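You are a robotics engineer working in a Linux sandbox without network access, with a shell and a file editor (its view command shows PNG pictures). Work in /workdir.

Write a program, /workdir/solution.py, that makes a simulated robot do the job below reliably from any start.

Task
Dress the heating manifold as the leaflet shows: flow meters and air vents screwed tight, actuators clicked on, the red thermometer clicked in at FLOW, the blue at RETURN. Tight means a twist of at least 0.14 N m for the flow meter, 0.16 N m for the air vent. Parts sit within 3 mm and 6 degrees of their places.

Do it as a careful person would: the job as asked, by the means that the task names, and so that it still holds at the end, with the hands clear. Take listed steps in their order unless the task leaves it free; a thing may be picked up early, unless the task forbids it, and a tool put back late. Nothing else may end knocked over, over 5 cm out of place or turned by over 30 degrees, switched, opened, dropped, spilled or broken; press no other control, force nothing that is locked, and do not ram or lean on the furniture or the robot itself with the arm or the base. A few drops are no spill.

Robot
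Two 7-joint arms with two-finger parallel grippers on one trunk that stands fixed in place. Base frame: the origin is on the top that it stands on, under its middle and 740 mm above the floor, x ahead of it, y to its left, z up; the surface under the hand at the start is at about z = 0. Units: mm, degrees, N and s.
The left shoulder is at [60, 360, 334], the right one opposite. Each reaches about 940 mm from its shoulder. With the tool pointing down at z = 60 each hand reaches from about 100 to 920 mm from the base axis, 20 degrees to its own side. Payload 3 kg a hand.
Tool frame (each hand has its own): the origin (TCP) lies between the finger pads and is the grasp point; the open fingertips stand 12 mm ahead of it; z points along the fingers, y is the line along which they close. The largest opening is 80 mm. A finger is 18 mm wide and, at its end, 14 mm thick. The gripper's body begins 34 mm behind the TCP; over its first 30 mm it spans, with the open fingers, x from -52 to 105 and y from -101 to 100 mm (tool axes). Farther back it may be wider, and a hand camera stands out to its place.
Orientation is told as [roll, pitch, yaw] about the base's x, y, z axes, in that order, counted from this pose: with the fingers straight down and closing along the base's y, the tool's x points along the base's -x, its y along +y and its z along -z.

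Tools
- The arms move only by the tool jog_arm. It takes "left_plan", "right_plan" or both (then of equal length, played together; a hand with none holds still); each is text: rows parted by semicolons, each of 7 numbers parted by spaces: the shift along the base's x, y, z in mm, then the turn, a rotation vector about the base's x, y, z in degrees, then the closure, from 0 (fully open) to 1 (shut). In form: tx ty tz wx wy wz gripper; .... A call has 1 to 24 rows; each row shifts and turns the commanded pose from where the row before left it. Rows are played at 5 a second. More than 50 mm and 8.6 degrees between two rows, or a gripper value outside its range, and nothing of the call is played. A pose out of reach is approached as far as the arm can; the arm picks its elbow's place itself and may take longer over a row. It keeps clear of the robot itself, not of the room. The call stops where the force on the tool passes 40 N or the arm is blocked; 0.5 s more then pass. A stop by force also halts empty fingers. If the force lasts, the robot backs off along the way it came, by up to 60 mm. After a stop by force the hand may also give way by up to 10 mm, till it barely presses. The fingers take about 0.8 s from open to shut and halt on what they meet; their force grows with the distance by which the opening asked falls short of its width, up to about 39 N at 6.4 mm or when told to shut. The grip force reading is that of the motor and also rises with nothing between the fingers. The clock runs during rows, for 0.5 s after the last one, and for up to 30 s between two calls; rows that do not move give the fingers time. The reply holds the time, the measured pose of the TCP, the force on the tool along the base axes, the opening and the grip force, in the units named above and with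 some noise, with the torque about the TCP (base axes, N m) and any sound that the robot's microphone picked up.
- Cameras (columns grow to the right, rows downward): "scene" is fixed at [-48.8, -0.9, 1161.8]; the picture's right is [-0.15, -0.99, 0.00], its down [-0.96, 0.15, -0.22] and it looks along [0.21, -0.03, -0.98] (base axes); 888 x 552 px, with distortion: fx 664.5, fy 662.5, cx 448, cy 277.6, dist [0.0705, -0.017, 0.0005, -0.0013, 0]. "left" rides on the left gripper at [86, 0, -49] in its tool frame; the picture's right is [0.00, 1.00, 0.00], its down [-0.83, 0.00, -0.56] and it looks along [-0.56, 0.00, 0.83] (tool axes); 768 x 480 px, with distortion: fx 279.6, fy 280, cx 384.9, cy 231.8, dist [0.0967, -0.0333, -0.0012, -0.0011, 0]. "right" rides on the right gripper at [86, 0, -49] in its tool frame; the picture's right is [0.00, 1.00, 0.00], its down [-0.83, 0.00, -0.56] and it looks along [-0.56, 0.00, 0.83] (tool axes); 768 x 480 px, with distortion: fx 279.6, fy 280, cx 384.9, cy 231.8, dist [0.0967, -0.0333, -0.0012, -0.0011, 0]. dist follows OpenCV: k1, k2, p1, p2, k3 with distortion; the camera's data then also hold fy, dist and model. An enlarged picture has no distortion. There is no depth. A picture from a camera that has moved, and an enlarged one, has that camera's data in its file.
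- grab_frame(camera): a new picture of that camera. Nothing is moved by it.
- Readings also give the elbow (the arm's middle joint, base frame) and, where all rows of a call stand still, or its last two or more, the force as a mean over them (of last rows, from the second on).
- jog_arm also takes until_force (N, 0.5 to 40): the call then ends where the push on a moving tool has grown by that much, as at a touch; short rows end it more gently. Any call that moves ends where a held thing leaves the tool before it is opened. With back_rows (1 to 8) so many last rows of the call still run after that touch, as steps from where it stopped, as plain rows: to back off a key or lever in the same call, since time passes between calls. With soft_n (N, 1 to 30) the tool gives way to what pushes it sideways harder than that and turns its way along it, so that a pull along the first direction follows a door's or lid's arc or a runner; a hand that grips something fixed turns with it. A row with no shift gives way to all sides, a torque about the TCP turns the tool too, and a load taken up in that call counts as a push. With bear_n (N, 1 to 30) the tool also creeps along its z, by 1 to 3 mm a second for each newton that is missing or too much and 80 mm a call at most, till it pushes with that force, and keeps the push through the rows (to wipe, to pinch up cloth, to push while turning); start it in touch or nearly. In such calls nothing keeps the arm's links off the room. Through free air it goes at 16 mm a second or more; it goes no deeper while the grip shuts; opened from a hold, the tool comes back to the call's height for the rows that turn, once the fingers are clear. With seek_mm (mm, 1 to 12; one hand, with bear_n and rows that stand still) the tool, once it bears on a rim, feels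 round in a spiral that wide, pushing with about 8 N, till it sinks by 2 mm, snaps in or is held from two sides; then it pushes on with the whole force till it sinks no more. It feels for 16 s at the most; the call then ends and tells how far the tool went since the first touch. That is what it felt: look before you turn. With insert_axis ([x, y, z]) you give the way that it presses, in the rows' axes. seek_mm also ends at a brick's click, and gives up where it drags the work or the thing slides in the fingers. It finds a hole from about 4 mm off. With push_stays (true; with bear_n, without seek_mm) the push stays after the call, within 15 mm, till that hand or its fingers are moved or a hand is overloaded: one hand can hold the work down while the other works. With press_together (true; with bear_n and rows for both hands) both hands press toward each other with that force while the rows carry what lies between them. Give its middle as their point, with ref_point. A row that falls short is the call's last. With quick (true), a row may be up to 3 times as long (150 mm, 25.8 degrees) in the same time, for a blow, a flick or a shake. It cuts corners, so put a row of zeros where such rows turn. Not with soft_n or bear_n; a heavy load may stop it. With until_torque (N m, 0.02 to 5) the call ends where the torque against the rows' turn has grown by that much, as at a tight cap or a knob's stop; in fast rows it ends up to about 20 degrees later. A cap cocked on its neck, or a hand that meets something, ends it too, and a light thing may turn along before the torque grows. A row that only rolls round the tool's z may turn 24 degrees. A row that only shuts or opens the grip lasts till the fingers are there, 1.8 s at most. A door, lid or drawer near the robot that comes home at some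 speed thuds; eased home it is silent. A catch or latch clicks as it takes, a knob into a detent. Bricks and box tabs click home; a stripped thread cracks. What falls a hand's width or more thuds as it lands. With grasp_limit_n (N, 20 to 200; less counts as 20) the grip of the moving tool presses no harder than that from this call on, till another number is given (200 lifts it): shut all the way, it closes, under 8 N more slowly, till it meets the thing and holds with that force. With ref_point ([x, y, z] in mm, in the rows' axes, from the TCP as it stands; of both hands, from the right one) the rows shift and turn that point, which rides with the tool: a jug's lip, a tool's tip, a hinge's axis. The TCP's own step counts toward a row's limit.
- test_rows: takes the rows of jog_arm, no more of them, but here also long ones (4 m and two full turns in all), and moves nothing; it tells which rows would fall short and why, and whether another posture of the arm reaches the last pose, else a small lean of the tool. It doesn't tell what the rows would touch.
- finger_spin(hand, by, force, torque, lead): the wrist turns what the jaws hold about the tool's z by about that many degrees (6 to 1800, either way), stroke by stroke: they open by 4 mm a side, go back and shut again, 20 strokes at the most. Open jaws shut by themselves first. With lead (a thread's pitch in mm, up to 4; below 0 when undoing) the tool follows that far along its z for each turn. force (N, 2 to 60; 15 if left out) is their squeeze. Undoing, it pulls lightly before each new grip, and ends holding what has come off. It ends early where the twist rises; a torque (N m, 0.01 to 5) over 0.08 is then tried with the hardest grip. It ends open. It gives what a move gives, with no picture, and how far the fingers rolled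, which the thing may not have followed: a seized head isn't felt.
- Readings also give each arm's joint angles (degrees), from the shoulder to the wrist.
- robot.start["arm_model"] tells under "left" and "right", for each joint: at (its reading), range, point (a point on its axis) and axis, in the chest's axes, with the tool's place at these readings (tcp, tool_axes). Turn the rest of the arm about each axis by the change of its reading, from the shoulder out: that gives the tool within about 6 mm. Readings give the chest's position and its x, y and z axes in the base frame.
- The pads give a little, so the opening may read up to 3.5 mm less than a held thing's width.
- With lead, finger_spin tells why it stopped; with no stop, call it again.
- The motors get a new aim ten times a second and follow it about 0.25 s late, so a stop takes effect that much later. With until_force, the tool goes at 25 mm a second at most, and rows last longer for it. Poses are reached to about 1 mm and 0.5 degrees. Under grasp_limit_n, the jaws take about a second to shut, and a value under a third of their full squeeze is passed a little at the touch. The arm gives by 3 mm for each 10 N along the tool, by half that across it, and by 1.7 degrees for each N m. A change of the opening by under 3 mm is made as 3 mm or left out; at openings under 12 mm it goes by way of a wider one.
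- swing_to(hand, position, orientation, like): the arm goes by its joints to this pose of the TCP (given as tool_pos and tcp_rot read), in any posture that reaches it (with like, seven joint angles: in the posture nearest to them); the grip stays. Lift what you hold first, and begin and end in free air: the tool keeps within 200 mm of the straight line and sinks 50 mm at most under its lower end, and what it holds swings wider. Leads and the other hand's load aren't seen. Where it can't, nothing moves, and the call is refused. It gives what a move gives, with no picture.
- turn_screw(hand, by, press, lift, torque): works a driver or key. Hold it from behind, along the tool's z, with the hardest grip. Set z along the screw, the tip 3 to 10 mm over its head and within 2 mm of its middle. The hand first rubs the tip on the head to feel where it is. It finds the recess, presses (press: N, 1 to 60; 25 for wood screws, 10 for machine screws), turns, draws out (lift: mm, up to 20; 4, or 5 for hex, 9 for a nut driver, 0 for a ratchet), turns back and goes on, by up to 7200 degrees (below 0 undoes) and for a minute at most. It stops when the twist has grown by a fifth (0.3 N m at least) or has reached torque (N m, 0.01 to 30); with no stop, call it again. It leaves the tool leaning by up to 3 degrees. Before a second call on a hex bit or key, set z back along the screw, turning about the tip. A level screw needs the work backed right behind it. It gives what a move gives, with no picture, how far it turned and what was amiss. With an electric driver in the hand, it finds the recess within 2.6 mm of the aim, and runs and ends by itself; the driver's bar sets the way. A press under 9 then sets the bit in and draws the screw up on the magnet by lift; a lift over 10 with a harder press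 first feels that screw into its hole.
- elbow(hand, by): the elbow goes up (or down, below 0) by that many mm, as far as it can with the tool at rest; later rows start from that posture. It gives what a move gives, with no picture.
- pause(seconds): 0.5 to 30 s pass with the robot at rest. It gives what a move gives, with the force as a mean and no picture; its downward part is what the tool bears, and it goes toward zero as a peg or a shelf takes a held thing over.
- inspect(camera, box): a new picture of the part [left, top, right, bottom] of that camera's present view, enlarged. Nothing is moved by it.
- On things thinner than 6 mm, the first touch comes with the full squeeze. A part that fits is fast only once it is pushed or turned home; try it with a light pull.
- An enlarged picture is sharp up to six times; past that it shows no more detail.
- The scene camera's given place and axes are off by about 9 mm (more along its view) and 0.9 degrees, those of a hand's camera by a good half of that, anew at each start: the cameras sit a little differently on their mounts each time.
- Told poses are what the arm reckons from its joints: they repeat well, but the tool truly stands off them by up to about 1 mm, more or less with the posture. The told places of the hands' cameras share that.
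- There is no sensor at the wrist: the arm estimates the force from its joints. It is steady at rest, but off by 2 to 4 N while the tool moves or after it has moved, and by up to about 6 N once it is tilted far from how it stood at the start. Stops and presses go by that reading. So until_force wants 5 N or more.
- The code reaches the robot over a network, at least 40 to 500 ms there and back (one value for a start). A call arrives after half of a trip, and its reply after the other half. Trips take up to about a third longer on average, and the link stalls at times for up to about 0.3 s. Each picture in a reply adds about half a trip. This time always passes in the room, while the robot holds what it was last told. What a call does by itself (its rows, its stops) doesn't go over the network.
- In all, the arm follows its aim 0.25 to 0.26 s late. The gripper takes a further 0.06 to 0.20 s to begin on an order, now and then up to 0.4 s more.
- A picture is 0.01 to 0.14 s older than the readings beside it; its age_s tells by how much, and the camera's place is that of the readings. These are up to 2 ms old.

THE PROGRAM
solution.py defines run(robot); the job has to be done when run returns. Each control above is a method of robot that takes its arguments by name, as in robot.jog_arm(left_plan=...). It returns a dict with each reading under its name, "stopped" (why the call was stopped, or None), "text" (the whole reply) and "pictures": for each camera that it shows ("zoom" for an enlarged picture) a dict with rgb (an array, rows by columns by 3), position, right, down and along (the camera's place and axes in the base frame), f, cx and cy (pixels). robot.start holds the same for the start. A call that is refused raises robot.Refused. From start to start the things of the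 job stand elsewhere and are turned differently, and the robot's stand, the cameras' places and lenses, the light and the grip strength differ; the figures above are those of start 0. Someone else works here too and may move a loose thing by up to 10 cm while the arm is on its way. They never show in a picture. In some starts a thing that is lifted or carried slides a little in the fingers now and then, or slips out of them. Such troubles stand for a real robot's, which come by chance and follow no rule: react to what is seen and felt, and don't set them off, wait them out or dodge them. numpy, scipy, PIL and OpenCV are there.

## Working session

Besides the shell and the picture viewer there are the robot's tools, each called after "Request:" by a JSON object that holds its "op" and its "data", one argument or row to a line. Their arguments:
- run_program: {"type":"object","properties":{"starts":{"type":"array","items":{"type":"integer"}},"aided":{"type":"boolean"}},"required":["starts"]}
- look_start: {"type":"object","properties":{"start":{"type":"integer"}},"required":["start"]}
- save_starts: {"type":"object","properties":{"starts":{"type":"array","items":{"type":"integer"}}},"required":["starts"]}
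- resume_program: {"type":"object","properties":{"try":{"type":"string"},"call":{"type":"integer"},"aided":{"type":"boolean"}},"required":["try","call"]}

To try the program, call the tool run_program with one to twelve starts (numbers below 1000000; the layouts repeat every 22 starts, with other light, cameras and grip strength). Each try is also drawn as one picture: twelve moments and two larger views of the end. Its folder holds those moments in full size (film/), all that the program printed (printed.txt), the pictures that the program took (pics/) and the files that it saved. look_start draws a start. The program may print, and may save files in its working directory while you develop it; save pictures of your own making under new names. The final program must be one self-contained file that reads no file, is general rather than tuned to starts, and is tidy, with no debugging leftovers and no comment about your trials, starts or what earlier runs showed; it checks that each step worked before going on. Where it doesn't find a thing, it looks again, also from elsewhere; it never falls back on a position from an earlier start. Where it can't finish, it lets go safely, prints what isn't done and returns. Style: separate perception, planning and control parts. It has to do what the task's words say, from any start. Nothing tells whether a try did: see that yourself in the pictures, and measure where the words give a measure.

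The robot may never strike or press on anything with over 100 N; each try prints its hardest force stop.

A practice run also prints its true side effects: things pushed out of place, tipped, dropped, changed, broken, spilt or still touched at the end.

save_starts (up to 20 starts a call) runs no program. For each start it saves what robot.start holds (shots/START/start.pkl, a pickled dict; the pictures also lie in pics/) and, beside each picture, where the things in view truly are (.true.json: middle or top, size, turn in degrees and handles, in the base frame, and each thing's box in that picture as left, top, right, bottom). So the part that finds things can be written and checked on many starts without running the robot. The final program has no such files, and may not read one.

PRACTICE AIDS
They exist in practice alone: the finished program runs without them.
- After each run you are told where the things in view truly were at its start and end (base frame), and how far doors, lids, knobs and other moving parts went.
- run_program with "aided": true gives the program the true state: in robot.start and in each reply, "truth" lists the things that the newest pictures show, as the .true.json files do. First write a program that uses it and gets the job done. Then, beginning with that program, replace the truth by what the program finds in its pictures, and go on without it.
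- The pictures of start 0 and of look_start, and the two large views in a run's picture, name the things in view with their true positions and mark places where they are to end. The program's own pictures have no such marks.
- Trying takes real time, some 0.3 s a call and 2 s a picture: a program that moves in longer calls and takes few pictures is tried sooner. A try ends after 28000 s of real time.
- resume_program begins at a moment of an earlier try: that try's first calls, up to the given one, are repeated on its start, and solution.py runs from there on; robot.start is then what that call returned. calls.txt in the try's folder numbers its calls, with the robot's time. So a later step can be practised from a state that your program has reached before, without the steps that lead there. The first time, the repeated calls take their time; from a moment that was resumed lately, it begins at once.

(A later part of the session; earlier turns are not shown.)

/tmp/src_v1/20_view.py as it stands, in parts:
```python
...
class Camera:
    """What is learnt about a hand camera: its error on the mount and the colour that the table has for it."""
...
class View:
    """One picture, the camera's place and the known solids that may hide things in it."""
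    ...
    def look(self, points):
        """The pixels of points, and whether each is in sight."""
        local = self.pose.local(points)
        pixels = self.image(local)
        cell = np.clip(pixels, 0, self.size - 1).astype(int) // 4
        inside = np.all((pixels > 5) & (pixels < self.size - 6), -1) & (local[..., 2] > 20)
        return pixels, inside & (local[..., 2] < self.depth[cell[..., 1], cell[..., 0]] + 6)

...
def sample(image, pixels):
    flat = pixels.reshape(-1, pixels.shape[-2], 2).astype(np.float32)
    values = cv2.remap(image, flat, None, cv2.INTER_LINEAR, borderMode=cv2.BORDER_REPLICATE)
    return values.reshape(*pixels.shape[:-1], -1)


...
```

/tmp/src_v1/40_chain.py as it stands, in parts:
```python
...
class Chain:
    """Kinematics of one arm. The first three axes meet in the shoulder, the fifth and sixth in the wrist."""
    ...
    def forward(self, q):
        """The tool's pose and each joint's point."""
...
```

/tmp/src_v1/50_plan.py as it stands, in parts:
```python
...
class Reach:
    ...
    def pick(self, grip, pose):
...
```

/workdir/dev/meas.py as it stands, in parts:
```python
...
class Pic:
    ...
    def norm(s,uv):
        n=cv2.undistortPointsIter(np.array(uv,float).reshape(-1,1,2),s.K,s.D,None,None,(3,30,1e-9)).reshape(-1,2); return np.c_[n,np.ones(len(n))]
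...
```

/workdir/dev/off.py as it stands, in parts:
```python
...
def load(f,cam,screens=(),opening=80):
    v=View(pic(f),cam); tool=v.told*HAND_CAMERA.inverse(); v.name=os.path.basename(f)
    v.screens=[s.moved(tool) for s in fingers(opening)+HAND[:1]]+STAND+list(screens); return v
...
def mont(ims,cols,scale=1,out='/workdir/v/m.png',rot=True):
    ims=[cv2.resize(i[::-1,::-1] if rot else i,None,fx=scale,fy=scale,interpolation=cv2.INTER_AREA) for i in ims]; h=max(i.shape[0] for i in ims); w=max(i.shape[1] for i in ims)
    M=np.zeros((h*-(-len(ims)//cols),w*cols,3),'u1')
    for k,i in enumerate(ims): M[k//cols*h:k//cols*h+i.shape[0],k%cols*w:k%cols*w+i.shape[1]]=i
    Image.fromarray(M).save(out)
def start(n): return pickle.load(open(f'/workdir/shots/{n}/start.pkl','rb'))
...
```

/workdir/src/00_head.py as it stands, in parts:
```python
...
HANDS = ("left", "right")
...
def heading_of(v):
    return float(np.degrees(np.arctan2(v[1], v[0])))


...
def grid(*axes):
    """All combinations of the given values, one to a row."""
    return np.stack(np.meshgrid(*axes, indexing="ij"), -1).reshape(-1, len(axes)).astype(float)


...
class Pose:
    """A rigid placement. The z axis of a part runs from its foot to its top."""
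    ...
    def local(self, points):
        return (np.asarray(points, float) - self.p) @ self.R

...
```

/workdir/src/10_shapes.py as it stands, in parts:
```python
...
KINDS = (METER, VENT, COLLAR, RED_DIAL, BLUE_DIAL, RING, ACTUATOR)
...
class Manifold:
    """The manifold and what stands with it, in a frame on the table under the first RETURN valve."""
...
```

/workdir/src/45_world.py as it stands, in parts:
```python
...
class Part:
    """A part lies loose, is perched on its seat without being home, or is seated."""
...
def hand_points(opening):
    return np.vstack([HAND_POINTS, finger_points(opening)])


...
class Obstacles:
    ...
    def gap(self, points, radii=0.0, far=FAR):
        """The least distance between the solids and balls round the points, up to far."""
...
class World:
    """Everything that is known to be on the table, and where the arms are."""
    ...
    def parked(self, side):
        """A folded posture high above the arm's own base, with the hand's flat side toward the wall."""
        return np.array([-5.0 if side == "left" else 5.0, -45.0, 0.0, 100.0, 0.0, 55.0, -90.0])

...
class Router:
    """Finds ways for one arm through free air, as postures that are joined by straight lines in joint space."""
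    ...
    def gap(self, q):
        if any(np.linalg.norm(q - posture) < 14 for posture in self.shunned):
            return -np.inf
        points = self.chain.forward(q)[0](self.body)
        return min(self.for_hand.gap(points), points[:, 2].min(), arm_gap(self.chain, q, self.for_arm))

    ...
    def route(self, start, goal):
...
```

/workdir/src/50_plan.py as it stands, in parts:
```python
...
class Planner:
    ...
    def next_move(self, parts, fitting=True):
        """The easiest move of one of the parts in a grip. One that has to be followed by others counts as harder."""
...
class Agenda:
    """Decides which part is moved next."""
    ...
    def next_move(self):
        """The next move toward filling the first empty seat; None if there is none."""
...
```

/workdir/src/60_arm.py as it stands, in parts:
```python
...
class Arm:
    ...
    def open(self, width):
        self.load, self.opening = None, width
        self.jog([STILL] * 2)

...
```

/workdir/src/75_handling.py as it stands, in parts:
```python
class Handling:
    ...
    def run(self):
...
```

View /workdir/runs/035_start27/film.png

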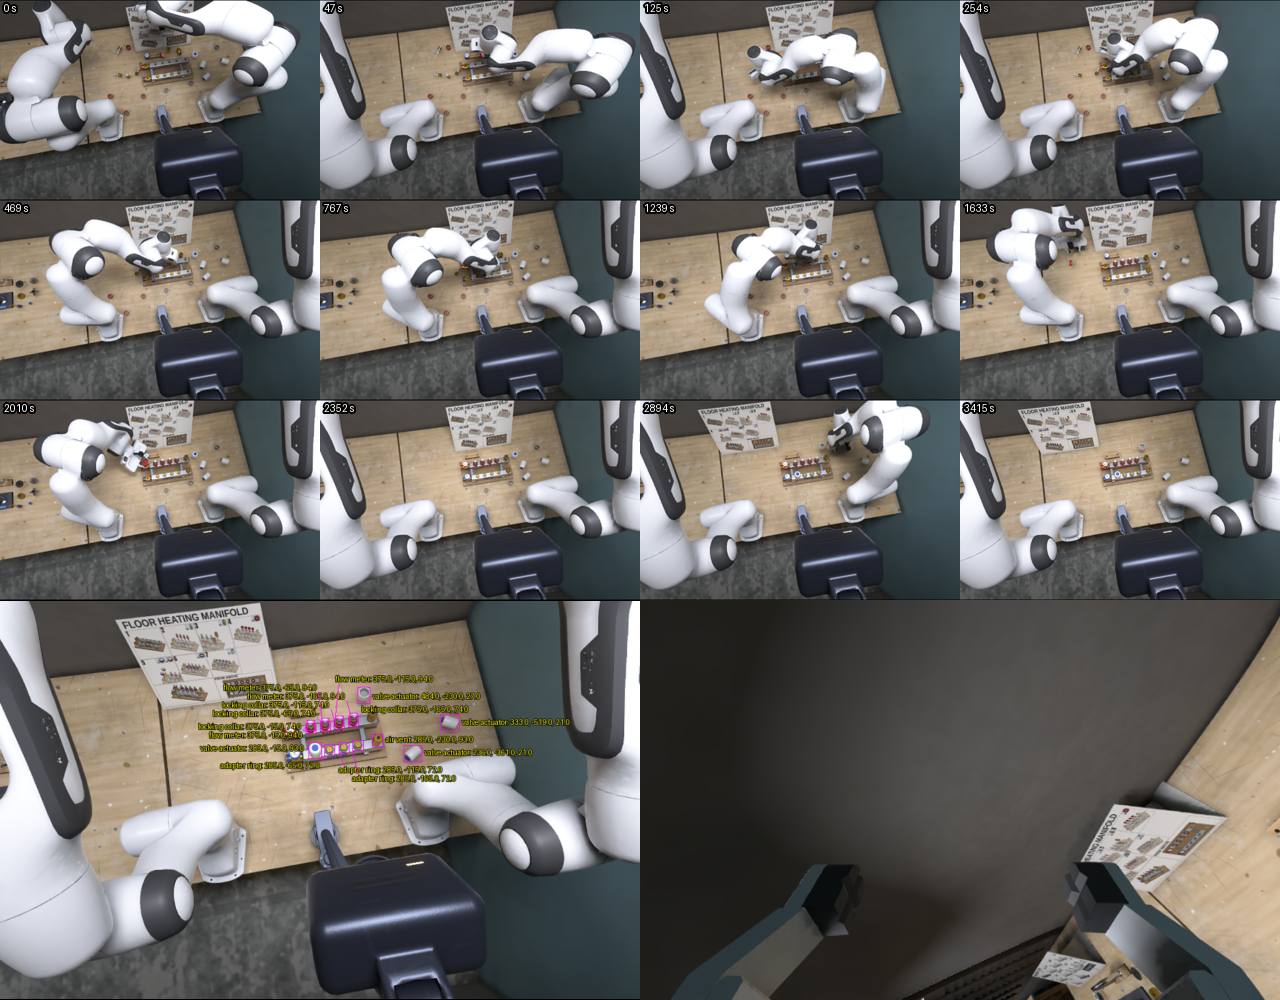

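```bash
cd /workdir && dev/L 035_start27 1284 1326 260; sed -n 1288,1306p runs/035_start27/calls.txt | cut -c1-260
```

```text
[1284] * jog_arm l {'bear_n': 8} t=2438 [ 284.2 -115.2   80.2] F [ 1.4 -3.2  1.5] w 32.1 q7 27.0 T 0.1 
[1285]   jog_arm l  t=2439 [ 284.2 -115.2   80.2] F [ 1.4 -3.3  1.5] w 47.1 q7 27.0 T 0.1 
[1286]   jog_arm l  t=2441 [ 283.7 -114.9  141.1] F [ 1.1 -3.5  0.7] w 47.1 q7 26.4 T -0.05 
[1287]   locate_fitted adapter ring d=[-0.3 -0.3 -0.5] ang=0.1 s=0.69
[1287] MOVE adapter ring ^ right h14.3 t55 s0 r0 [ 124.3 -491.9    5.5] tilt 0 -> [380.  250.    5.5] cost 0.3 0.3 cpu 122
[1288]   swing_to l  t=2448 [533.7   5.5 464. ] F [ 2.7 -3.1 -0.4] w 47.1 q7 -19.7 T 0.17 
[1289]   swing_to l  t=2451 [385.9 387.7 915.5] F [-0.5 -3.9 -0.7] w 47.1 q7 -89.0 T 0.29 
[1290]   jog_arm r  t=2453 [ 385.  -331.5  916. ] F [0.6 3.4 0.4] w 47.4 q7 -89.9 T -0.14 
[1291]   swing_to r  t=2455 [ 473.8 -552.   551. ] F [1.1 0.8 0.3] w 47.4 q7 -55.2 T -0.12 
[1292] * swing_to r  t=2456 [ 400.8 -608.9  425.4] F [-1.5 -3.3 -3.7] w 47.4 q7 -35.8 T -0.21 stopped (right hand): the force on the tool passed its limit at 125 N (the readings are from after the stop)
[1292] TROUBLE the right arm stopped on its way
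[1293]   swing_to r  t=2458 [ 451.2 -408.4  396.1] F [-0.4  0.1  0.3] w 47.4 q7 -13.0 T 0.08 
[1294]   swing_to r  t=2459 [ 435.2 -293.5  382.1] F [ 1.5 -0.8 -0.4] w 47.4 q7 0.1 T -0.31 
[1295]   swing_to r  t=2461 [ 271.7 -508.   147.9] F [ 0.7 -1.3 -0.6] w 47.4 q7 -1.9 T -0.09 
[1296]   swing_to r  t=2463 [ 130.3 -494.8   83.4] F [-1.9 -3.8 -0.2] w 47.4 q7 -3.1 T -0.47 
[1297]   jog_arm r  t=2465 [ 130.2 -494.7   83.4] F [-2.  -4.  -0.2] w 47.4 q7 -3.1 T -0.48 
[1298]   locate_resting adapter ring d=[0.6 0.1 0. ] ang=0.0 s=0.96
[1299]   jog_arm r  t=2466 [ 130.  -494.8   75.4] F [-0.7 -2.9 -0.1] w 47.4 q7 -2.6 T -0.14 
[1300] * jog_arm r {'until_force': 14} t=2469 [ 129.9 -494.6   17.9] F [ 0.5 -1.7 -2.4] w 47.4 q7 0.1 T 0.02 
[1301] * jog_arm r {'grasp_limit_n': 200} t=2470 [ 129.9 -494.6   17.9] F [ 0.5 -1.7 -2.6] w 31.5 q7 0.1 T 0.0 
[1302]   jog_arm r  t=2472 [ 130.  -494.8   83.5] F [-0.5 -1.1 -3.3] w 31.5 q7 -3.2 T -0.23 
[1303] * swing_to r  t=2473 [ 165.6 -557.4  136.1] F [-0.4 -4.  -1.4] w 31.5 q7 -8.2 T -0.4 the right wrist leant on something, up to 91 N | hardest press of base, trunk or arm so far: 65 N | stopped (right hand): the force on the tool passed its limit at 40 N
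[1303] TROUBLE the right arm stopped on its way
[1304] * swing_to r  t=2474 [ 165.7 -557.9  165. ] F [-1.5 -0.9 -0.7] w 31.5 q7 -9.2 T -0.3 the right wrist leant on something, up to 25 N | hardest press of base, trunk or arm so far: 65 N | stopped (right hand): the force on the tool passed its limit at 40 N
[1304] TROUBLE the right arm stopped on its way
[1305] * swing_to r  t=2477 [ 346.4 -553.   155.2] F [-1.7 -2.9 -1.4] w 31.5 q7 -18.0 T -0.3 hardest press of base, trunk or arm so far: 65 N
[1306] * swing_to r  t=2478 [ 521.4 -398.1  138.2] F [-0.9 -0.7 -1. ] w 31.5 q7 -26.8 T 0.05 hardest press of base, trunk or arm so far: 65 N
[1307] * swing_to r  t=2480 [ 576.4 -120.2  117.2] F [-2.2 -0.1  2.6] w 31.5 q7 -35.7 T 0.32 hardest press of base, trunk or arm so far: 65 N
[1308] * swing_to r  t=2482 [447.2 179.4  91.6] F [0.1 3.5 2.1] w 31.5 q7 -44.9 T -0.25 hardest press of base, trunk or arm so far: 65 N
[1309] * swing_to r  t=2483 [374.9 251.3  83.1] F [1.7 1.8 0.9] w 31.5 q7 -47.3 T -0.29 hardest press of base, trunk or arm so far: 65 N
[1310] * jog_arm r  t=2484 [374.8 251.3  82.9] F [1.8 2.1 1.1] w 31.5 q7 -47.3 T -0.27 hardest press of base, trunk or arm so far: 65 N
[1311]   locate_held d=[1.4 0.1 0.8] ang=[-0.1 -0.5 -0.1] s=0.91
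[1312] * jog_arm r  t=2486 [373.9 252.1  42.7] F [1.  3.4 0.2] w 31.5 q7 -45.1 T -0.26 hardest press of base, trunk or arm so far: 65 N
[1313] * jog_arm r {'until_force': 12} t=2487 [372.6 252.4  41.5] F [-0.8  3.1 -1.1] w 31.5 q7 -45.0 T -0.15 right hand out of reach, approached as far as the arm can: row 1 (row 1: the arm would meet the robot's body; short by 24.0 mm and 0.0 degrees) | harde
[1313] TROUBLE something is in the way of putting the adapter ring down
[1314] * jog_arm r  t=2488 [373.6 251.8  83.1] F [-0.1  0.9 -0.4] w 31.5 q7 -47.1 T -0.11 hardest press of base, trunk or arm so far: 65 N
[1315] * swing_to r  t=2490 [580.9 -17.4 143.1] F [-3.3 -1.7  0.5] w 31.5 q7 -39.8 T 0.25 hardest press of base, trunk or arm so far: 65 N
[1316] * swing_to r  t=2492 [ 602.3 -320.4  194. ] F [-1.3 -1.4  0.1] w 30.9 q7 -33.2 T 0.24 hardest press of base, trunk or arm so far: 65 N
[1317] * swing_to r  t=2494 [ 473.7 -546.2  235.4] F [-1.1 -3.  -2.5] w 30.9 q7 -26.2 T -0.22 hardest press of base, trunk or arm so far: 65 N
[1318] * swing_to r  t=2495 [ 367.1 -607.7  255.8] F [-1.   2.6 -2.7] w 30.9 q7 -21.0 T -0.12 hardest press of base, trunk or arm so far: 65 N | stopped (right hand): the force on the tool passed its limit at 70 N (the readings are from after the stop)
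[1318] TROUBLE the right arm stopped on its way
[1319] * swing_to r  t=2497 [ 443.8 -364.5  350. ] F [ 0.4 -2.4 -1.1] w 30.9 q7 -4.6 T -0.13 hardest press of base, trunk or arm so far: 65 N
[1320] * swing_to r  t=2498 [ 435.9 -293.4  381.9] F [ 0.6 -1.8 -1.4] w 30.9 q7 0.0 T -0.23 hardest press of base, trunk or arm so far: 65 N
[1321] * swing_to r  t=2500 [ 272.6 -508.6  147.9] F [-1.1 -1.3 -1.6] w 30.9 q7 -1.8 T -0.06 hardest press of base, trunk or arm so far: 65 N
[1322] * swing_to r  t=2501 [ 129.2 -494.    82.9] F [-0.1 -2.8 -1.7] w 30.9 q7 -3.4 T -0.05 hardest press of base, trunk or arm so far: 65 N
[1323] * jog_arm r  t=2502 [ 129.6 -494.3   83.1] F [-0.4 -2.6 -1.8] w 30.9 q7 -3.4 T -0.07 hardest press of base, trunk or arm so far: 65 N
[1324] * jog_arm r {'until_force': 10} t=2505 [ 130.2 -494.7   18.2] F [-0.1 -1.2 -1.4] w 30.9 q7 -0.3 T 0.03 hardest press of base, trunk or arm so far: 65 N
[1325] * jog_arm r  t=2507 [ 130.2 -494.7   18.1] F [ 1.5 -2.2 -1.8] w 46.8 q7 0.0 T 0.11 hardest press of base, trunk or arm so far: 65 N
[1326] * jog_arm r  t=2508 [ 130.8 -494.8   83.1] F [-0.8 -3.5 -2.6] w 46.8 q7 -3.3 T -0.4 hardest press of base, trunk or arm so far: 65 N
[1326] RECOUNT gone [] new [] missing [] cpu 123
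[1326] MOVE adapter ring ^ right h14.3 t55 s0 r0 [ 124.9 -491.8    5.5] tilt 0 -> [380.  250.    5.5] cost 0.3 0.3 cpu 127
1288 2448.1 s swing_to
1289 2451.3 s swing_to
1290 2453.0 s jog_arm
1291 2454.8 s swing_to
1292 2456.1 s swing_to
1293 2457.8 s swing_to
1294 2459.0 s swing_to
1295 2460.8 s swing_to
1296 2462.9 s swing_to
1297 2464.6 s jog_arm
1298 2464.7 s inspect
1299 2465.9 s jog_arm
1300 2469.0 s jog_arm
1301 2470.4 s jog_arm
1302 2471.7 s jog_arm
1303 2473.1 s swing_to
1304 2474.2 s swing_to
1305 2476.6 s swing_to
1306 2478.1 s swing_to
```

```bash
cd /workdir && cat dev/off.py dev/see.py dev/jm.py | head -120; ls shots | tr '\n' ' '; ls runs/035_start27/*.pkl | tail -30 | tr '\n' ' '; ls runs/035_start27/pics | head; ls /workdir/dev
```

```text
"""offline helpers"""
import glob,json,os,pickle,time,sys
from PIL import Image
exec(''.join(open(f).read() for f in sorted(glob.glob('/workdir/src/[0-8]*.py'))))
np.set_printoptions(precision=2,suppress=True,linewidth=170)
def pic(f):
    j=json.load(open(f[:-4]+'.json')); j['rgb']=np.array(Image.open(f).convert('RGB')); return j
def load(f,cam,screens=(),opening=80):
    v=View(pic(f),cam); tool=v.told*HAND_CAMERA.inverse(); v.name=os.path.basename(f)
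    v.screens=[s.moved(tool) for s in fingers(opening)+HAND[:1]]+STAND+list(screens); return v
def draw(v,bodies,solids=(),gamma=.8,up=1):
    im=(255*(v.rgb/255.)**gamma).astype('u1'); im=cv2.resize(im,None,fx=up,fy=up,interpolation=cv2.INTER_CUBIC)
    def dots(P,col):
        px,seen=v.look(P)
        for u in (px[seen]+.5)*up-.5: cv2.circle(im,(int(u[0]*16),int(u[1]*16)),10,col,-1,cv2.LINE_AA,4)
    for shape,pose in bodies: dots(shape.edges(pose,v.pose.p,max(1,3/up/v.scale(pose.p)))[0],(0,255,0))
    for s in solids:
        P=s.surface(4); L=np.abs(s.pose.local(P))/s.half
        dots(P[(((L>.999).sum(1)>=2) if not s.cylinder else (L[:,2]>.999)&(np.hypot(L[:,0],L[:,1])>.99))&(P[:,2]>-1)],(255,0,255))
    return im
def mont(ims,cols,scale=1,out='/workdir/v/m.png',rot=True):
    ims=[cv2.resize(i[::-1,::-1] if rot else i,None,fx=scale,fy=scale,interpolation=cv2.INTER_AREA) for i in ims]; h=max(i.shape[0] for i in ims); w=max(i.shape[1] for i in ims)
    M=np.zeros((h*-(-len(ims)//cols),w*cols,3),'u1')
    for k,i in enumerate(ims): M[k//cols*h:k//cols*h+i.shape[0],k%cols*w:k%cols*w+i.shape[1]]=i
    Image.fromarray(M).save(out)
def start(n): return pickle.load(open(f'/workdir/shots/{n}/start.pkl','rb'))
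class Fake:
    """kinematic stand-in for the robot"""
    class Refused(Exception): pass
    def __init__(s,n):
        s.start=start(n); s.r={k:v for k,v in s.start.items() if k not in('pictures','arm_model')}; s.n=0
        s.ch={h:Chain(s.start['arm_model'][h],Pose(s.start['chest position'],np.transpose(s.start['chest axes']))) for h in HANDS}
    def swing_to(s,hand,position,orientation,like):
        s.n+=1; s.r=dict(s.r); s.r.update({hand+'_tool_pos':position,hand+'_tcp_rot':orientation,hand+'_joint angles':like}); return s.r
    def jog_arm(s,**k): return s.r
    def grab_frame(s,camera): print('   pic',camera,np.round(s.r[camera+'_tool_pos']),np.round(s.r[camera+'_tcp_rot']),np.round(s.r[camera+'_joint angles']),s.n); return {'pictures':s.start['pictures']}
    def inspect(s,camera,box): return {'pictures':{'zoom':s.start['pictures'][camera]}}
def survey_of(d):
    """calibrated views of a survey run"""
    cams={h:Camera() for h in HANDS}; W=[];Z=[]; last=None
    for f in sorted(glob.glob(d+'/pics/*.png')):
        k=f[:-4].split('_')[-1]
        if '/000_' in f or k=='scene': continue
        if k=='zoom': Z.append(load(f,cams[last]))
        else: last=k; W.append(load(f,cams[k]))
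    Z=Z[:-1]
    for h in HANDS: learn_table(cams[h],[v for v in W if v.camera is cams[h]])
    m0=find_manifold(W); ms={h:calibrate(c,[v for v in W+Z if v.camera is c],m0) for h,c in cams.items()}
    for h in HANDS: cams[h].m=ms[h]
    a,b=ms.values(); m=Manifold(Pose((a.pose.p+b.pose.p)/2,turn(UP*(heading_of(a.pose.R[:,0]+b.pose.R[:,0])))))
    for v in W+Z: v.screens+=m.solids; v.__dict__.pop('depth',None)
    lf=find_leaflet(W,m)
    for v in W+Z: v.screens.append(Leaflet.solid(lf)); v.__dict__.pop('depth',None)
    return W,Z,m,lf,cams,pickle.load(open(d+'/truth.pkl','rb'))
def cached(d):
    f='/tmp/cache_'+os.path.basename(d)+'.pkl'
    if not os.path.exists(f):
        W,Z,m,lf,cams,T=survey_of(d); pickle.dump(([(v.name,[h for h in HANDS if cams[h] is v.camera][0]) for v in W+Z],len(W),(m.pose.p,m.pose.R),(lf.p,lf.R),{h:(c.error.p,c.error.R,c.table) for h,c in cams.items()},T),open(f,'wb'))
    names,n,m,lf,cs,T=pickle.load(open(f,'rb')); m=Manifold(Pose(*m)); lf=Pose(*lf); cams={h:Camera() for h in HANDS}
    for h,c in cams.items(): c.error=Pose(*cs[h][:2]); c.table=cs[h][2]
    V=[load(d+'/pics/'+k,cams[h],m.solids+[Leaflet.solid(lf)]) for k,h in names]
    return V[:n],V[n:],m,lf,cams,T
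SURVEYS=sorted(glob.glob('/workdir/runs/019_*')+glob.glob('/workdir/runs/020_*'))
def truth_error(kind,pose,T):
    c=[t for t in T if kind.name in t['name']]
    if not c: return None
    t=min(c,key=lambda t:np.linalg.norm(kind.middle(pose)-t['centre'])); d=kind.middle(pose)-t['centre']
    return d,angle_between(pose.axis,direction(t['yaw'],t['tilt']))
def found(d):
    return [([k for k in KINDS if k.name==n][0],Pose(p,R)) for n,p,R in pickle.load(open('/tmp/found_'+os.path.basename(d)+'.pkl','rb'))]
def crop(v,k,P,size=200,r=55,dots=True):
    c=k.middle(P); u=v.look(c[None])[0][0]; h=r*v.scale(c); up=size/2/h
    A=np.array([[up,0,size/2-up*u[0]],[0,up,size/2-up*u[1]]])
    im=cv2.warpAffine((255*(v.rgb/255.)**.8).astype('u1'),A,(size,size),flags=cv2.INTER_CUBIC)
    if dots:
        px,seen=v.look(k.edges(P,v.pose.p,r*8/size)[0])
        for w in px[seen]@A[:,:2].T+A[:,2]: cv2.circle(im,(int(w[0]*16),int(w[1]*16)),8,(0,255,0),-1,cv2.LINE_AA,4)
    return im
# see.py start x y [r] : crops of survey pictures round a place
exec(open('/workdir/dev/off.py').read())
ims=[]
for a in eval(sys.argv[1]):
    n,x,y=a[:3]; r=a[3] if len(a)>3 else 110; D=pickle.load(open(f'/workdir/dev/worlds/{n}.pkl','rb')); c=np.array([x,y,15.]); V=[]
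    d=D.get('run') or sorted(glob.glob(f'/workdir/runs/02[01]_start{n}')+glob.glob(f'/workdir/runs/019_start{n}'))[-1]
    for f in sorted(glob.glob(d+'/pics/*.png'))[:26]:
        if 'scene' in f: continue
        v=load(f,Camera()); u,seen=v.look(c[None])
        if seen[0] and np.all((u[0]>60)&(u[0]<v.size-60)): V.append((v.scale(c),v))
    for _,v in sorted(V,key=lambda e:-e[0])[:3]:
        u=v.look(c[None])[0][0]; up=200/(r*v.scale(c)); A=np.array([[up,0,200-up*u[0]],[0,up,200-up*u[1]]])
        ims.append(cv2.warpAffine((255*(v.rgb/255.)**.8).astype('u1'),A,(400,400),flags=cv2.INTER_CUBIC))
mont(ims,3 if len(ims)<=9 else 6,scale=1 if len(ims)<=9 else .65)
import sys,glob,cv2,numpy as np
d=glob.glob('/workdir/runs/'+sys.argv[1]+'*')[0]; fs=sorted(glob.glob(d+'/o*.jpg'))
if len(sys.argv)>2: fs=[f for f in fs if any((a.isdigit() and int(f.split('/o')[-1][:4])==int(a)) or (not a.isdigit() and '-' not in a and a in f.split('/')[-1]) or ('-' in a and int(a.split('-')[0])<=int(f.split('/o')[-1][:4])<=int(a.split('-')[1])) for a in sys.argv[2:])]
fs=fs[:24]; cols=min(len(fs),4 if len(fs)<=12 else 6); w=min(500,1560//cols); h=w*480//600; M=np.zeros((h*-(-len(fs)//cols),w*cols,3),'u1')
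for k,f in enumerate(fs):
    i=cv2.resize(cv2.imread(f)[:,84:684],(w,h),interpolation=cv2.INTER_AREA); cv2.putText(i,f.split('/')[-1][1:-4],(2,12),0,.45,(255,255,0),1); M[k//cols*h:k//cols*h+h,k%cols*w:k%cols*w+w]=i
cv2.imwrite('/workdir/v/m.png',M)
0 1 10 11 12 13 14 15 16 17 18 19 2 20 21 22 23 24 25 26 27 28 29 3 30 31 32 33 34 35 36 37 38 39 4 5 6 7 8 9 runs/035_start27/state1246.pkl runs/035_start27/state1267.pkl runs/035_start27/state1287.pkl runs/035_start27/state1326.pkl runs/035_start27/state1358.pkl runs/035_start27/state1382.pkl runs/035_start27/state1412.pkl runs/035_start27/state1437.pkl runs/035_start27/state1462.pkl runs/035_start27/state1487.pkl runs/035_start27/state1520.pkl runs/035_start27/state1548.pkl runs/035_start27/state1568.pkl runs/035_start27/state1584.pkl runs/035_start27/state1600.pkl runs/035_start27/state1616.pkl runs/035_start27/state1632.pkl runs/035_start27/state1648.pkl runs/035_start27/state1664.pkl runs/035_start27/state1680.pkl runs/035_start27/state1696.pkl runs/035_start27/state1712.pkl runs/035_start27/state1728.pkl runs/035_start27/state1744.pkl runs/035_start27/state1760.pkl runs/035_start27/state1776.pkl runs/035_start27/state1792.pkl runs/035_start27/state1808.pkl runs/035_start27/state1828.pkl runs/035_start27/world.pkl 000_left.json
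000_left.png
000_right.json
000_right.png
000_scene.json
000_scene.png
005_left.json
005_left.png
008_left.json
008_left.png
L
base.py
collect.py
d_left0.npy
d_left0b.npy
eval_find.py
eval_held.py
eval_plan.py
fit0.py
fit_manifold.py
held_cases.py
jm.py
lathe_tmp.py
lg.sh
log.py
meas.py
mk.sh
mont.py
off.py
overlay_fix.py
resume.json
see.py
shape_fit.py
sub.py
t_j.py
t_job.py
t_mech.py
t_pos.py
t_survey.py
t_x.py
why.py
why2.py
worlds
x_base.py
```

```bash
cd /workdir && export OMP_NUM_THREADS=1 OPENBLAS_NUM_THREADS=1 && cat dev/eval_plan.py && python3 - <<'E'
exec(open('/workdir/dev/off.py').read())
for n in range(22):
    D=pickle.load(open(f'dev/worlds/{n}.pkl','rb')); m=Pose(*D['manifold']); lf=Pose(*D['leaflet'])
    print(n,m.p,round(heading_of(m.R[:,0]),1),'leaflet',m.local(lf.p),D.keys() if n==0 else '',D.get('run'))
E
```

```text
exec(open('/workdir/dev/off.py').read())
from multiprocessing import Pool
def world_of(f):
    D=pickle.load(open(f,'rb')); s=start(D['start']%22)
    w=World({h:Chain(s['arm_model'][h],Pose(s['chest position'],np.transpose(s['chest axes']))) for h in HANDS})
    w.manifold=Manifold(Pose(*D['manifold'])); w.leaflet=Pose(*D['leaflet']); w.surveyed=True; w.joints={h:w.parked(h) for h in HANDS}
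    w.parts=[Part([k for k in KINDS if k.name==n][0],Pose(p,R)) for n,p,R in D['parts']]
    for p in w.parts:
        t=p.kind.settled(angle_between(p.pose.axis,UP))
        if not 20<t<70: p.pose=p.kind.resting(w.manifold.ground(p.middle),heading_of(p.pose.axis),t)
    return w
def show(w,mv,routes=True):
    c=max(mv.pick.cost,mv.put.cost); sd=mv.side; k=mv.part.kind; g=mv.grip; rs=[]; was=mv.part.pose.p
    w.joints[other(sd)]=w.parked(other(sd))
    if routes:
        r1=Router(w,sd,hand_points(round(mv.pick.opening))).route(w.joints[sd],mv.pick.joints); w.parts.remove(mv.part)
        r2=1 if isinstance(g,Hook) else Router(w,sd,np.vstack([hand_points(g.width),load_points(k,mv.held)])).route(mv.pick.joints,mv.put.joints); w.joints[sd]=mv.put.joints; w.parts.append(mv.part)
    mv.part.pose=mv.goal if mv.seat or isinstance(g,Hook) else k.resting(w.manifold.ground(k.middle(mv.goal)),heading_of(mv.goal.axis),k.settled(g.release)); mv.part.seated=bool(mv.seat)
    if mv.seat: mv.seat.part=mv.part; mv.part.pose=mv.seat.pose
    if routes: rs=r1,r2,Router(w,sd,hand_points(round(mv.put.opening))).route(w.joints[sd],w.parked(sd))
    gs='DRAG%s'%(mv.goal.p-was)[:2].round() if isinstance(g,Hook) else f'P{g.above:g}' if isinstance(g,Pinch) else (f'{g.tilt:g}' if g.tilt else '')+(f's{g.skew:g}' if g.skew else '')+(f'r{g.roll:g}' if g.roll else '')
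    return ' '+sd[0].upper()+(k.name.split()[-1][0] if k not in DIALS else 'T')+('' if mv.seat else '^' if mv.goal.axis[2]>.8 else '~')+gs+(f'({mv.pick.cost:.1f},{mv.put.cost:.1f})' if c>1.5 else '')+''.join(f'!R{i}' for i,r in enumerate(rs,1) if r is None)
def desc(L): return str([(p.middle.round().astype(int).tolist()[:2],round(heading_of(p.pose.axis)),round(angle_between(p.pose.axis,UP))) for p in L])
def one(f):
    w=world_of(f); o=os.path.basename(f)[:-4]+': '; t0=time.time(); worst=0; A=Agenda(w); n=0
    while A.todo and n<45:
        n+=1; t=time.time(); mv=A.next_move(); worst=max(worst,time.time()-t)
        if mv is None:
            seat=A.todo[0]; o+=f' **NO {seat.name} '+desc(w.loose(seat.kind))
            for p in w.loose(seat.kind): w.parts.remove(p)
            for s in A.todo:
                if s.kind is seat.kind: s.part=Part(s.kind,s.pose,True); w.parts.append(s.part)
        else: o+=show(w,mv)
    return o+f'  [{n} moves {time.time()-t0:.0f}s max {worst:.0f}s]'
if __name__=='__main__':
    fs=sorted(glob.glob('/workdir/dev/worlds/*.pkl'),key=lambda f:int(os.path.basename(f)[:-4]))
    with Pool(2) as p:
        for o in p.imap(one,[f for f in fs if len(sys.argv)<2 or os.path.basename(f)[:-4] in sys.argv]): print(o,flush=True)
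0 [284.75 -14.93   0.  ] 0.1 leaflet [240.87 -47.92   0.  ] dict_keys(['manifold', 'leaflet', 'parts', 'cams', 'start', 'run']) /workdir/runs/021_start0
1 [235.27 -64.65   0.  ] 0.0 leaflet [245.2  -44.97   0.  ]  /workdir/runs/021_start1
2 [284.92 -65.41   0.  ] -0.0 leaflet [235.38 -80.02   0.  ]  /workdir/runs/021_start2
3 [284.58 134.53   0.  ] 0.1 leaflet [244.69 -60.5    0.  ]  /workdir/runs/021_start3
4 [283.87 -65.08   0.  ] 0.0 leaflet [ 244.3  -154.15    0.  ]  /workdir/runs/021_start4
5 [284.95 -14.32   0.  ] 0.1 leaflet [241.53 -89.38   0.  ]  /workdir/runs/021_start5
6 [284.74 -64.66   0.  ] 0.0 leaflet [243.95 -63.87   0.  ]  /workdir/runs/027_start28
7 [285.55 -64.68   0.  ] -0.0 leaflet [236.03 -79.41   0.  ]  /workdir/runs/027_start29
8 [285.67  34.96   0.  ] -0.0 leaflet [248.88 -87.54   0.  ]  None
9 [284.7  -64.84   0.  ] 0.0 leaflet [236.07 -74.82   0.  ]  None
10 [284.66 135.07   0.  ] -0.0 leaflet [237.09 -74.89   0.  ]  None
11 [285.44 134.14   0.  ] -0.0 leaflet [236.8  -80.12   0.  ]  /workdir/runs/027_start33
12 [284.85 -65.4    0.  ] 0.1 leaflet [249.16 -34.85   0.  ]  /workdir/runs/027_start34
13 [285.82 -64.34   0.  ] 0.0 leaflet [234.99 -88.61   0.  ]  None
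14 [284.22 -64.37   0.  ] 0.1 leaflet [ 242.42 -113.97    0.  ]  /workdir/runs/027_start36
15 [285.41  33.78   0.  ] 0.0 leaflet [227.01 -42.67   0.  ]  /workdir/runs/028_start37
16 [285.38  35.36   0.  ] -0.1 leaflet [238.12 -92.99   0.  ]  None
17 [285.   -66.04   0.  ] -0.0 leaflet [237.52 -78.8    0.  ]  /workdir/runs/028_start39
18 [285.19  34.59   0.  ] 0.0 leaflet [239.39 -72.21   0.  ]  /workdir/runs/025_start18
19 [284.84  34.18   0.  ] 0.1 leaflet [245.35 -88.16   0.  ]  /workdir/runs/028_start41
20 [284.99 -65.55   0.  ] 0.0 leaflet [233.88 -50.85   0.  ]  /workdir/runs/028_start42
21 [285.13 -64.36   0.  ] -0.0 leaflet [245.92 -62.99   0.  ]  /workdir/runs/028_start43
```

```bash
cd /workdir && export OMP_NUM_THREADS=1 OPENBLAS_NUM_THREADS=1 && python3 - <<'E'
exec(open('/workdir/dev/off.py').read())
ims=[]
for n in [0,1,2,3,4,5,8,10,13]:
    D=pickle.load(open(f'dev/worlds/{n}.pkl','rb')); m=Pose(*D['manifold'])
    v=View(start(n)['pictures']['scene'],Camera())
    im=(255*(v.rgb/255.)**.7).astype('u1').copy()
    for y,col in ((-660,(255,0,255)),(-600,(0,255,0))):
        P=m(grid(np.arange(-400,436,10),[y],[0])); px,seen=v.look(P)
        for u in px[seen]: cv2.circle(im,(int(u[0]),int(u[1])),1,col,-1)
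    P=m(grid([435],np.arange(-660,700,10),[0])); px,seen=v.look(P)
    for u in px[seen]: cv2.circle(im,(int(u[0]),int(u[1])),1,(255,0,255),-1)
    cv2.putText(im,str(n),(5,30),0,1,(255,255,0),2)
    ims.append(im)
mont(ims,3,scale=.6,rot=False)
E
```

```text
(no output)
```

View /workdir/v/m.png

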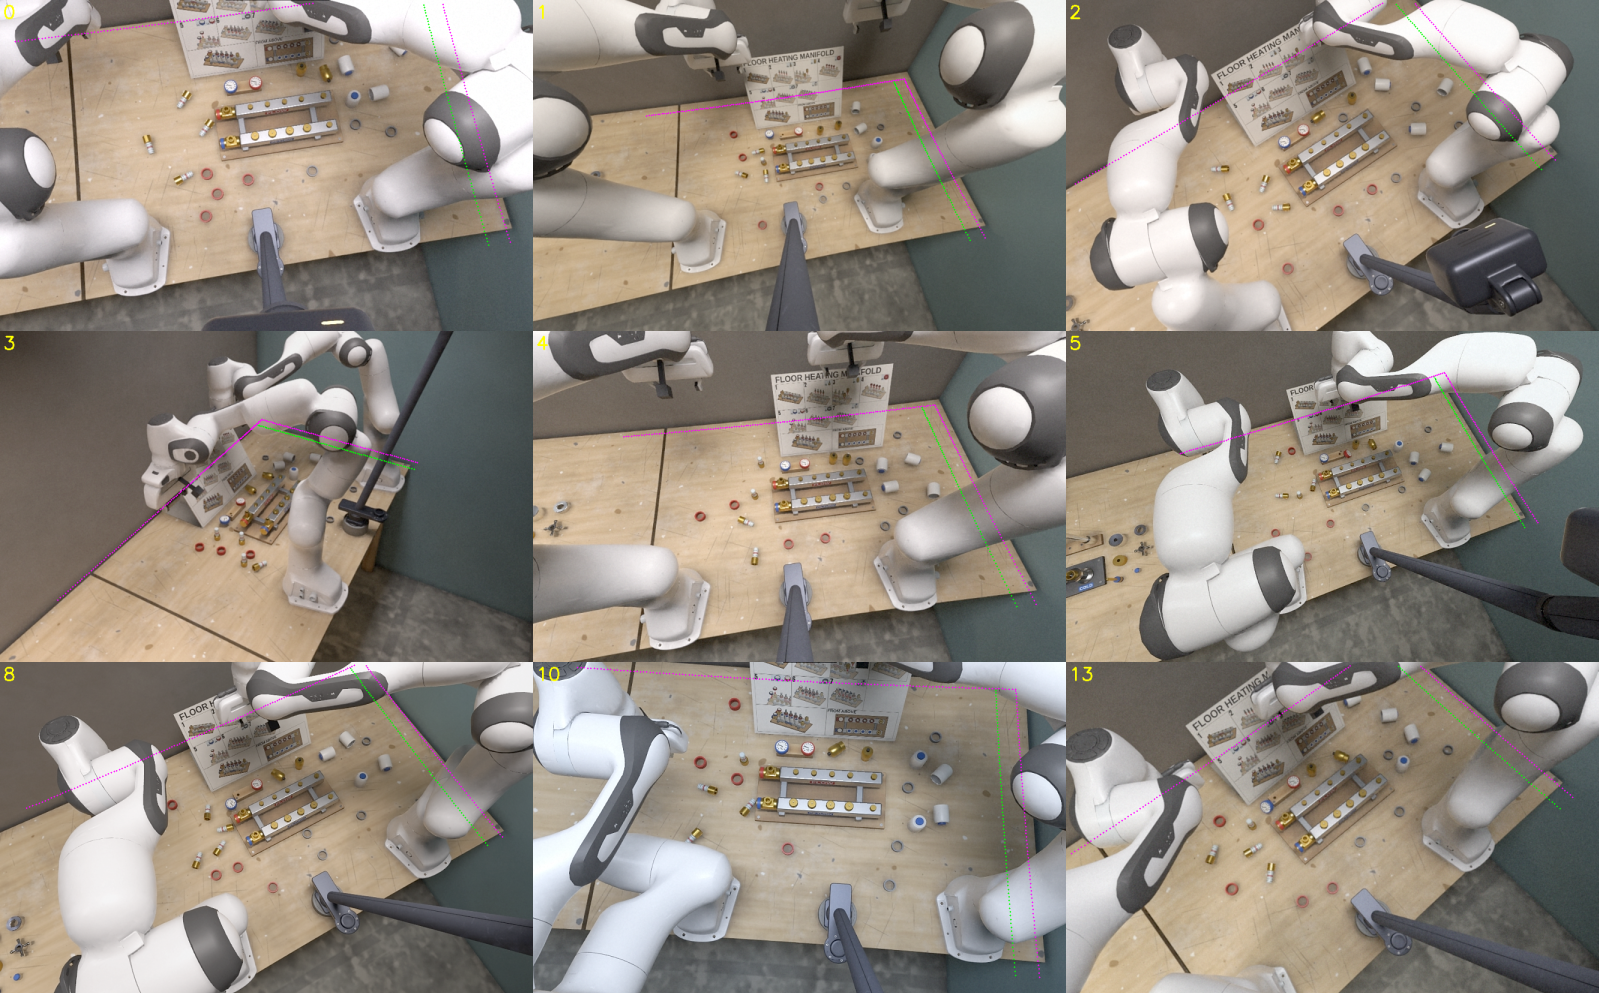

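```bash
cd /workdir && export OMP_NUM_THREADS=1 OPENBLAS_NUM_THREADS=1 && cat > dev/st.py <<'E'
exec(open('/workdir/dev/off.py').read())
KN={k.name:k for k in KINDS}
def state(run,call,n=None):
    f=glob.glob(f'/workdir/runs/{run}*/state{call:04d}.pkl')[0] if call else glob.glob(f'/workdir/runs/{run}*/world.pkl')[0]
    D=pickle.load(open(f,'rb')); s=start(int(run.split('start')[1])%22)
    w=World({h:Chain(s['arm_model'][h],Pose(s['chest position'],np.transpose(s['chest axes']))) for h in HANDS})
    w.manifold=Manifold(Pose(*D['manifold'])); w.leaflet=Pose(*D['leaflet']); w.surveyed=True; w.joints={h:w.parked(h) for h in HANDS}
    w.parts=[Part(KN[n],Pose(p,Q),s,x) for (n,p,Q),s,x in zip(D['parts'],D['seated'],D['perched'])]
    A=Agenda(w)
    for s,i in zip(A.seats,D.get('seats',[])): s.part=None if i is None else w.parts[i]
    return w,A
E
python3 - <<'E'
exec(open('/workdir/dev/st.py').read())
w,A=state('035_start27',1287)
mv=A.next_move(); ch=w.chains['right']
def trace(a,stops,at):
    for b in stops:
        for q in np.linspace(a,b,60):
            t,pts=ch.forward(q)
            if min(np.linalg.norm(t.p-x) for x in at)<14:
                H=t(hand_points(47)); print(t.p,'axis',t.axis,'hand y',H[:,1].min().round(),'x',H[:,0].max().round(),'elbow',pts[3],'wrist',pts[4],pts[6],'q',q.round(), 'gap',round(R.gap(q)))
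        a=b
R=Router(w,'right',hand_points(47)); st=R.route(w.parked('right'),mv.pick.joints)
print([ch.forward(q)[0].p.round() for q in st])
trace(w.parked('right'),st,[[400.8,-608.9,425.4]])
w.parts.remove(mv.part)
R=Router(w,'right',hand_points(31)); st=R.route(mv.pick.joints,mv.put.joints)
print([ch.forward(q)[0].p.round() for q in st])
trace(mv.pick.joints,st,[[165.6,-557.4,136.1],[555.6,-19.8,101.3],[537.8,-150.3,134.3]])
print(w.leaflet.p,w.leaflet.R)
E
```

```text
[array([ 475., -551.,  551.]), array([ 236., -647.,  295.]), array([ 205., -642.,  280.]), array([ 161., -550.,  127.]), array([ 129., -495.,   83.])]
[ 406.92 -616.5   432.54] axis [-0.24 -0.08 -0.97] hand y -717.0 x 506.0 elbow [  46.96 -351.58  660.21] wrist [ 382.3  -555.52  647.66] [ 431.1  -608.3   529.23] q [-32. -17.   0. 121. -11.  86. -42.] gap -41
[ 402.95 -618.72  427.73] axis [-0.26 -0.07 -0.96] hand y -719.0 x 505.0 elbow [  48.68 -352.5   660.3 ] wrist [ 382.28 -558.98  643.61] [ 428.74 -611.37  524.07] q [-32. -17.   0. 122. -11.  86. -41.] gap -44
[ 398.93 -620.86  422.97] axis [-0.27 -0.06 -0.96] hand y -722.0 x 505.0 elbow [  50.38 -353.45  660.38] wrist [ 382.19 -562.43  639.55] [ 426.29 -614.39  518.93] q [-32. -17.   0. 122. -12.  87. -41.] gap -46
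[array([ 192., -610.,  207.]), array([ 205., -642.,  280.]), array([ 387., -607.,  251.]), array([ 553., -447.,  214.]), array([ 615., -180.,  169.]), array([511., 113., 117.]), array([375., 252.,  83.])]
[ 161.02 -549.23  126.4 ] axis [-0.72  0.4  -0.57] hand y -686.0 x 346.0 elbow [ 127.13 -436.11  644.44] wrist [ 270.77 -597.79  316.67] [ 232.6  -589.03  183.78] q [-49.   3.   1. 155. -16.  75.  -7.] gap -17
[ 162.14 -551.26  128.43] axis [-0.72  0.4  -0.57] hand y -688.0 x 347.0 elbow [ 126.73 -435.74  644.62] wrist [ 272.05 -599.57  318.67] [ 233.74 -591.04  185.81] q [-49.   3.   1. 155. -16.  76.  -7.] gap -19
[ 163.26 -553.28  130.48] axis [-0.72  0.4  -0.57] hand y -690.0 x 349.0 elbow [ 126.32 -435.37  644.8 ] wrist [ 273.33 -601.35  320.69] [ 234.87 -593.04  187.85] q [-49.   3.   1. 154. -16.  76.  -7.] gap -21
[ 164.35 -555.29  132.56] axis [-0.72  0.4  -0.57] hand y -692.0 x 350.0 elbow [ 125.91 -435.    644.97] wrist [ 274.58 -603.12  322.73] [ 235.98 -595.02  189.93] q [-49.   3.   1. 154. -16.  77.  -7.] gap -23
[ 165.44 -557.29  134.65] axis [-0.72  0.4  -0.57] hand y -694.0 x 351.0 elbow [ 125.5  -434.63  645.15] wrist [ 275.83 -604.87  324.8 ] [ 237.08 -597.    192.02] q [-49.   3.   1. 154. -16.  77.  -8.] gap -25
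[ 166.52 -559.27  136.77] axis [-0.72  0.4  -0.57] hand y -696.0 x 352.0 elbow [ 125.1  -434.26  645.32] wrist [ 277.06 -606.62  326.88] [ 238.17 -598.96  194.13] q [-49.   3.   1. 153. -16.  78.  -8.] gap -27
[ 167.58 -561.24  138.91] axis [-0.72  0.4  -0.57] hand y -698.0 x 353.0 elbow [ 124.69 -433.88  645.49] wrist [ 278.28 -608.36  328.99] [ 239.25 -600.91  196.27] q [-49.   3.   1. 153. -16.  78.  -8.] gap -29
[ 168.63 -563.2   141.08] axis [-0.72  0.4  -0.57] hand y -700.0 x 354.0 elbow [ 124.28 -433.51  645.67] wrist [ 279.49 -610.08  331.12] [ 240.31 -602.85  198.43] q [-49.   3.   1. 153. -16.  79.  -8.] gap -31
[ 169.67 -565.14  143.26] axis [-0.72  0.4  -0.57] hand y -702.0 x 355.0 elbow [ 123.88 -433.14  645.84] wrist [ 280.68 -611.79  333.27] [ 241.36 -604.77  200.61] q [-49.   3.   1. 152. -16.  79.  -8.] gap -33
[ 525.75 -106.43    0.  ] [[ 0.87 -0.02  0.5 ]
 [ 0.02  1.    0.01]
 [-0.5   0.    0.87]]
```

```bash
cd /workdir && export OMP_NUM_THREADS=1 OPENBLAS_NUM_THREADS=1 && python3 - <<'E'
exec(open('/workdir/dev/off.py').read())
# rectified strips in manifold frame: floor level (z=-740) and table level
rows=[]
for n in range(22):
    D=pickle.load(open(f'dev/worlds/{n}.pkl','rb')); m=Pose(*D['manifold'])
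    v=View(start(n)['pictures']['scene'],Camera()); im=(255*(v.rgb/255.)**.6).astype('u1')
    out=[]
    for z,xs in ((0,np.arange(500,-400,-8)),(-740,np.arange(0,-900,-8))):
        ys=np.arange(-450,-900,-2.)
        P=m(grid(xs,ys,[z])).reshape(len(xs),len(ys),3); px,seen=v.look(P)
        r=sample(im,px)*seen[...,None]
        for y in (-600,-660,-700,-750): r[::4,int((-450-y)/2)]=(255,0,255) if y==-660 else (0,255,0)
        out.append(r)
    r=np.vstack(out).astype('u1').copy(); cv2.putText(r,f'{n} {m.p[1]:.0f}',(2,18),0,.6,(255,255,0),2); rows.append(r)
mont(rows,7,rot=False)
E
```

```text
(no output)
```

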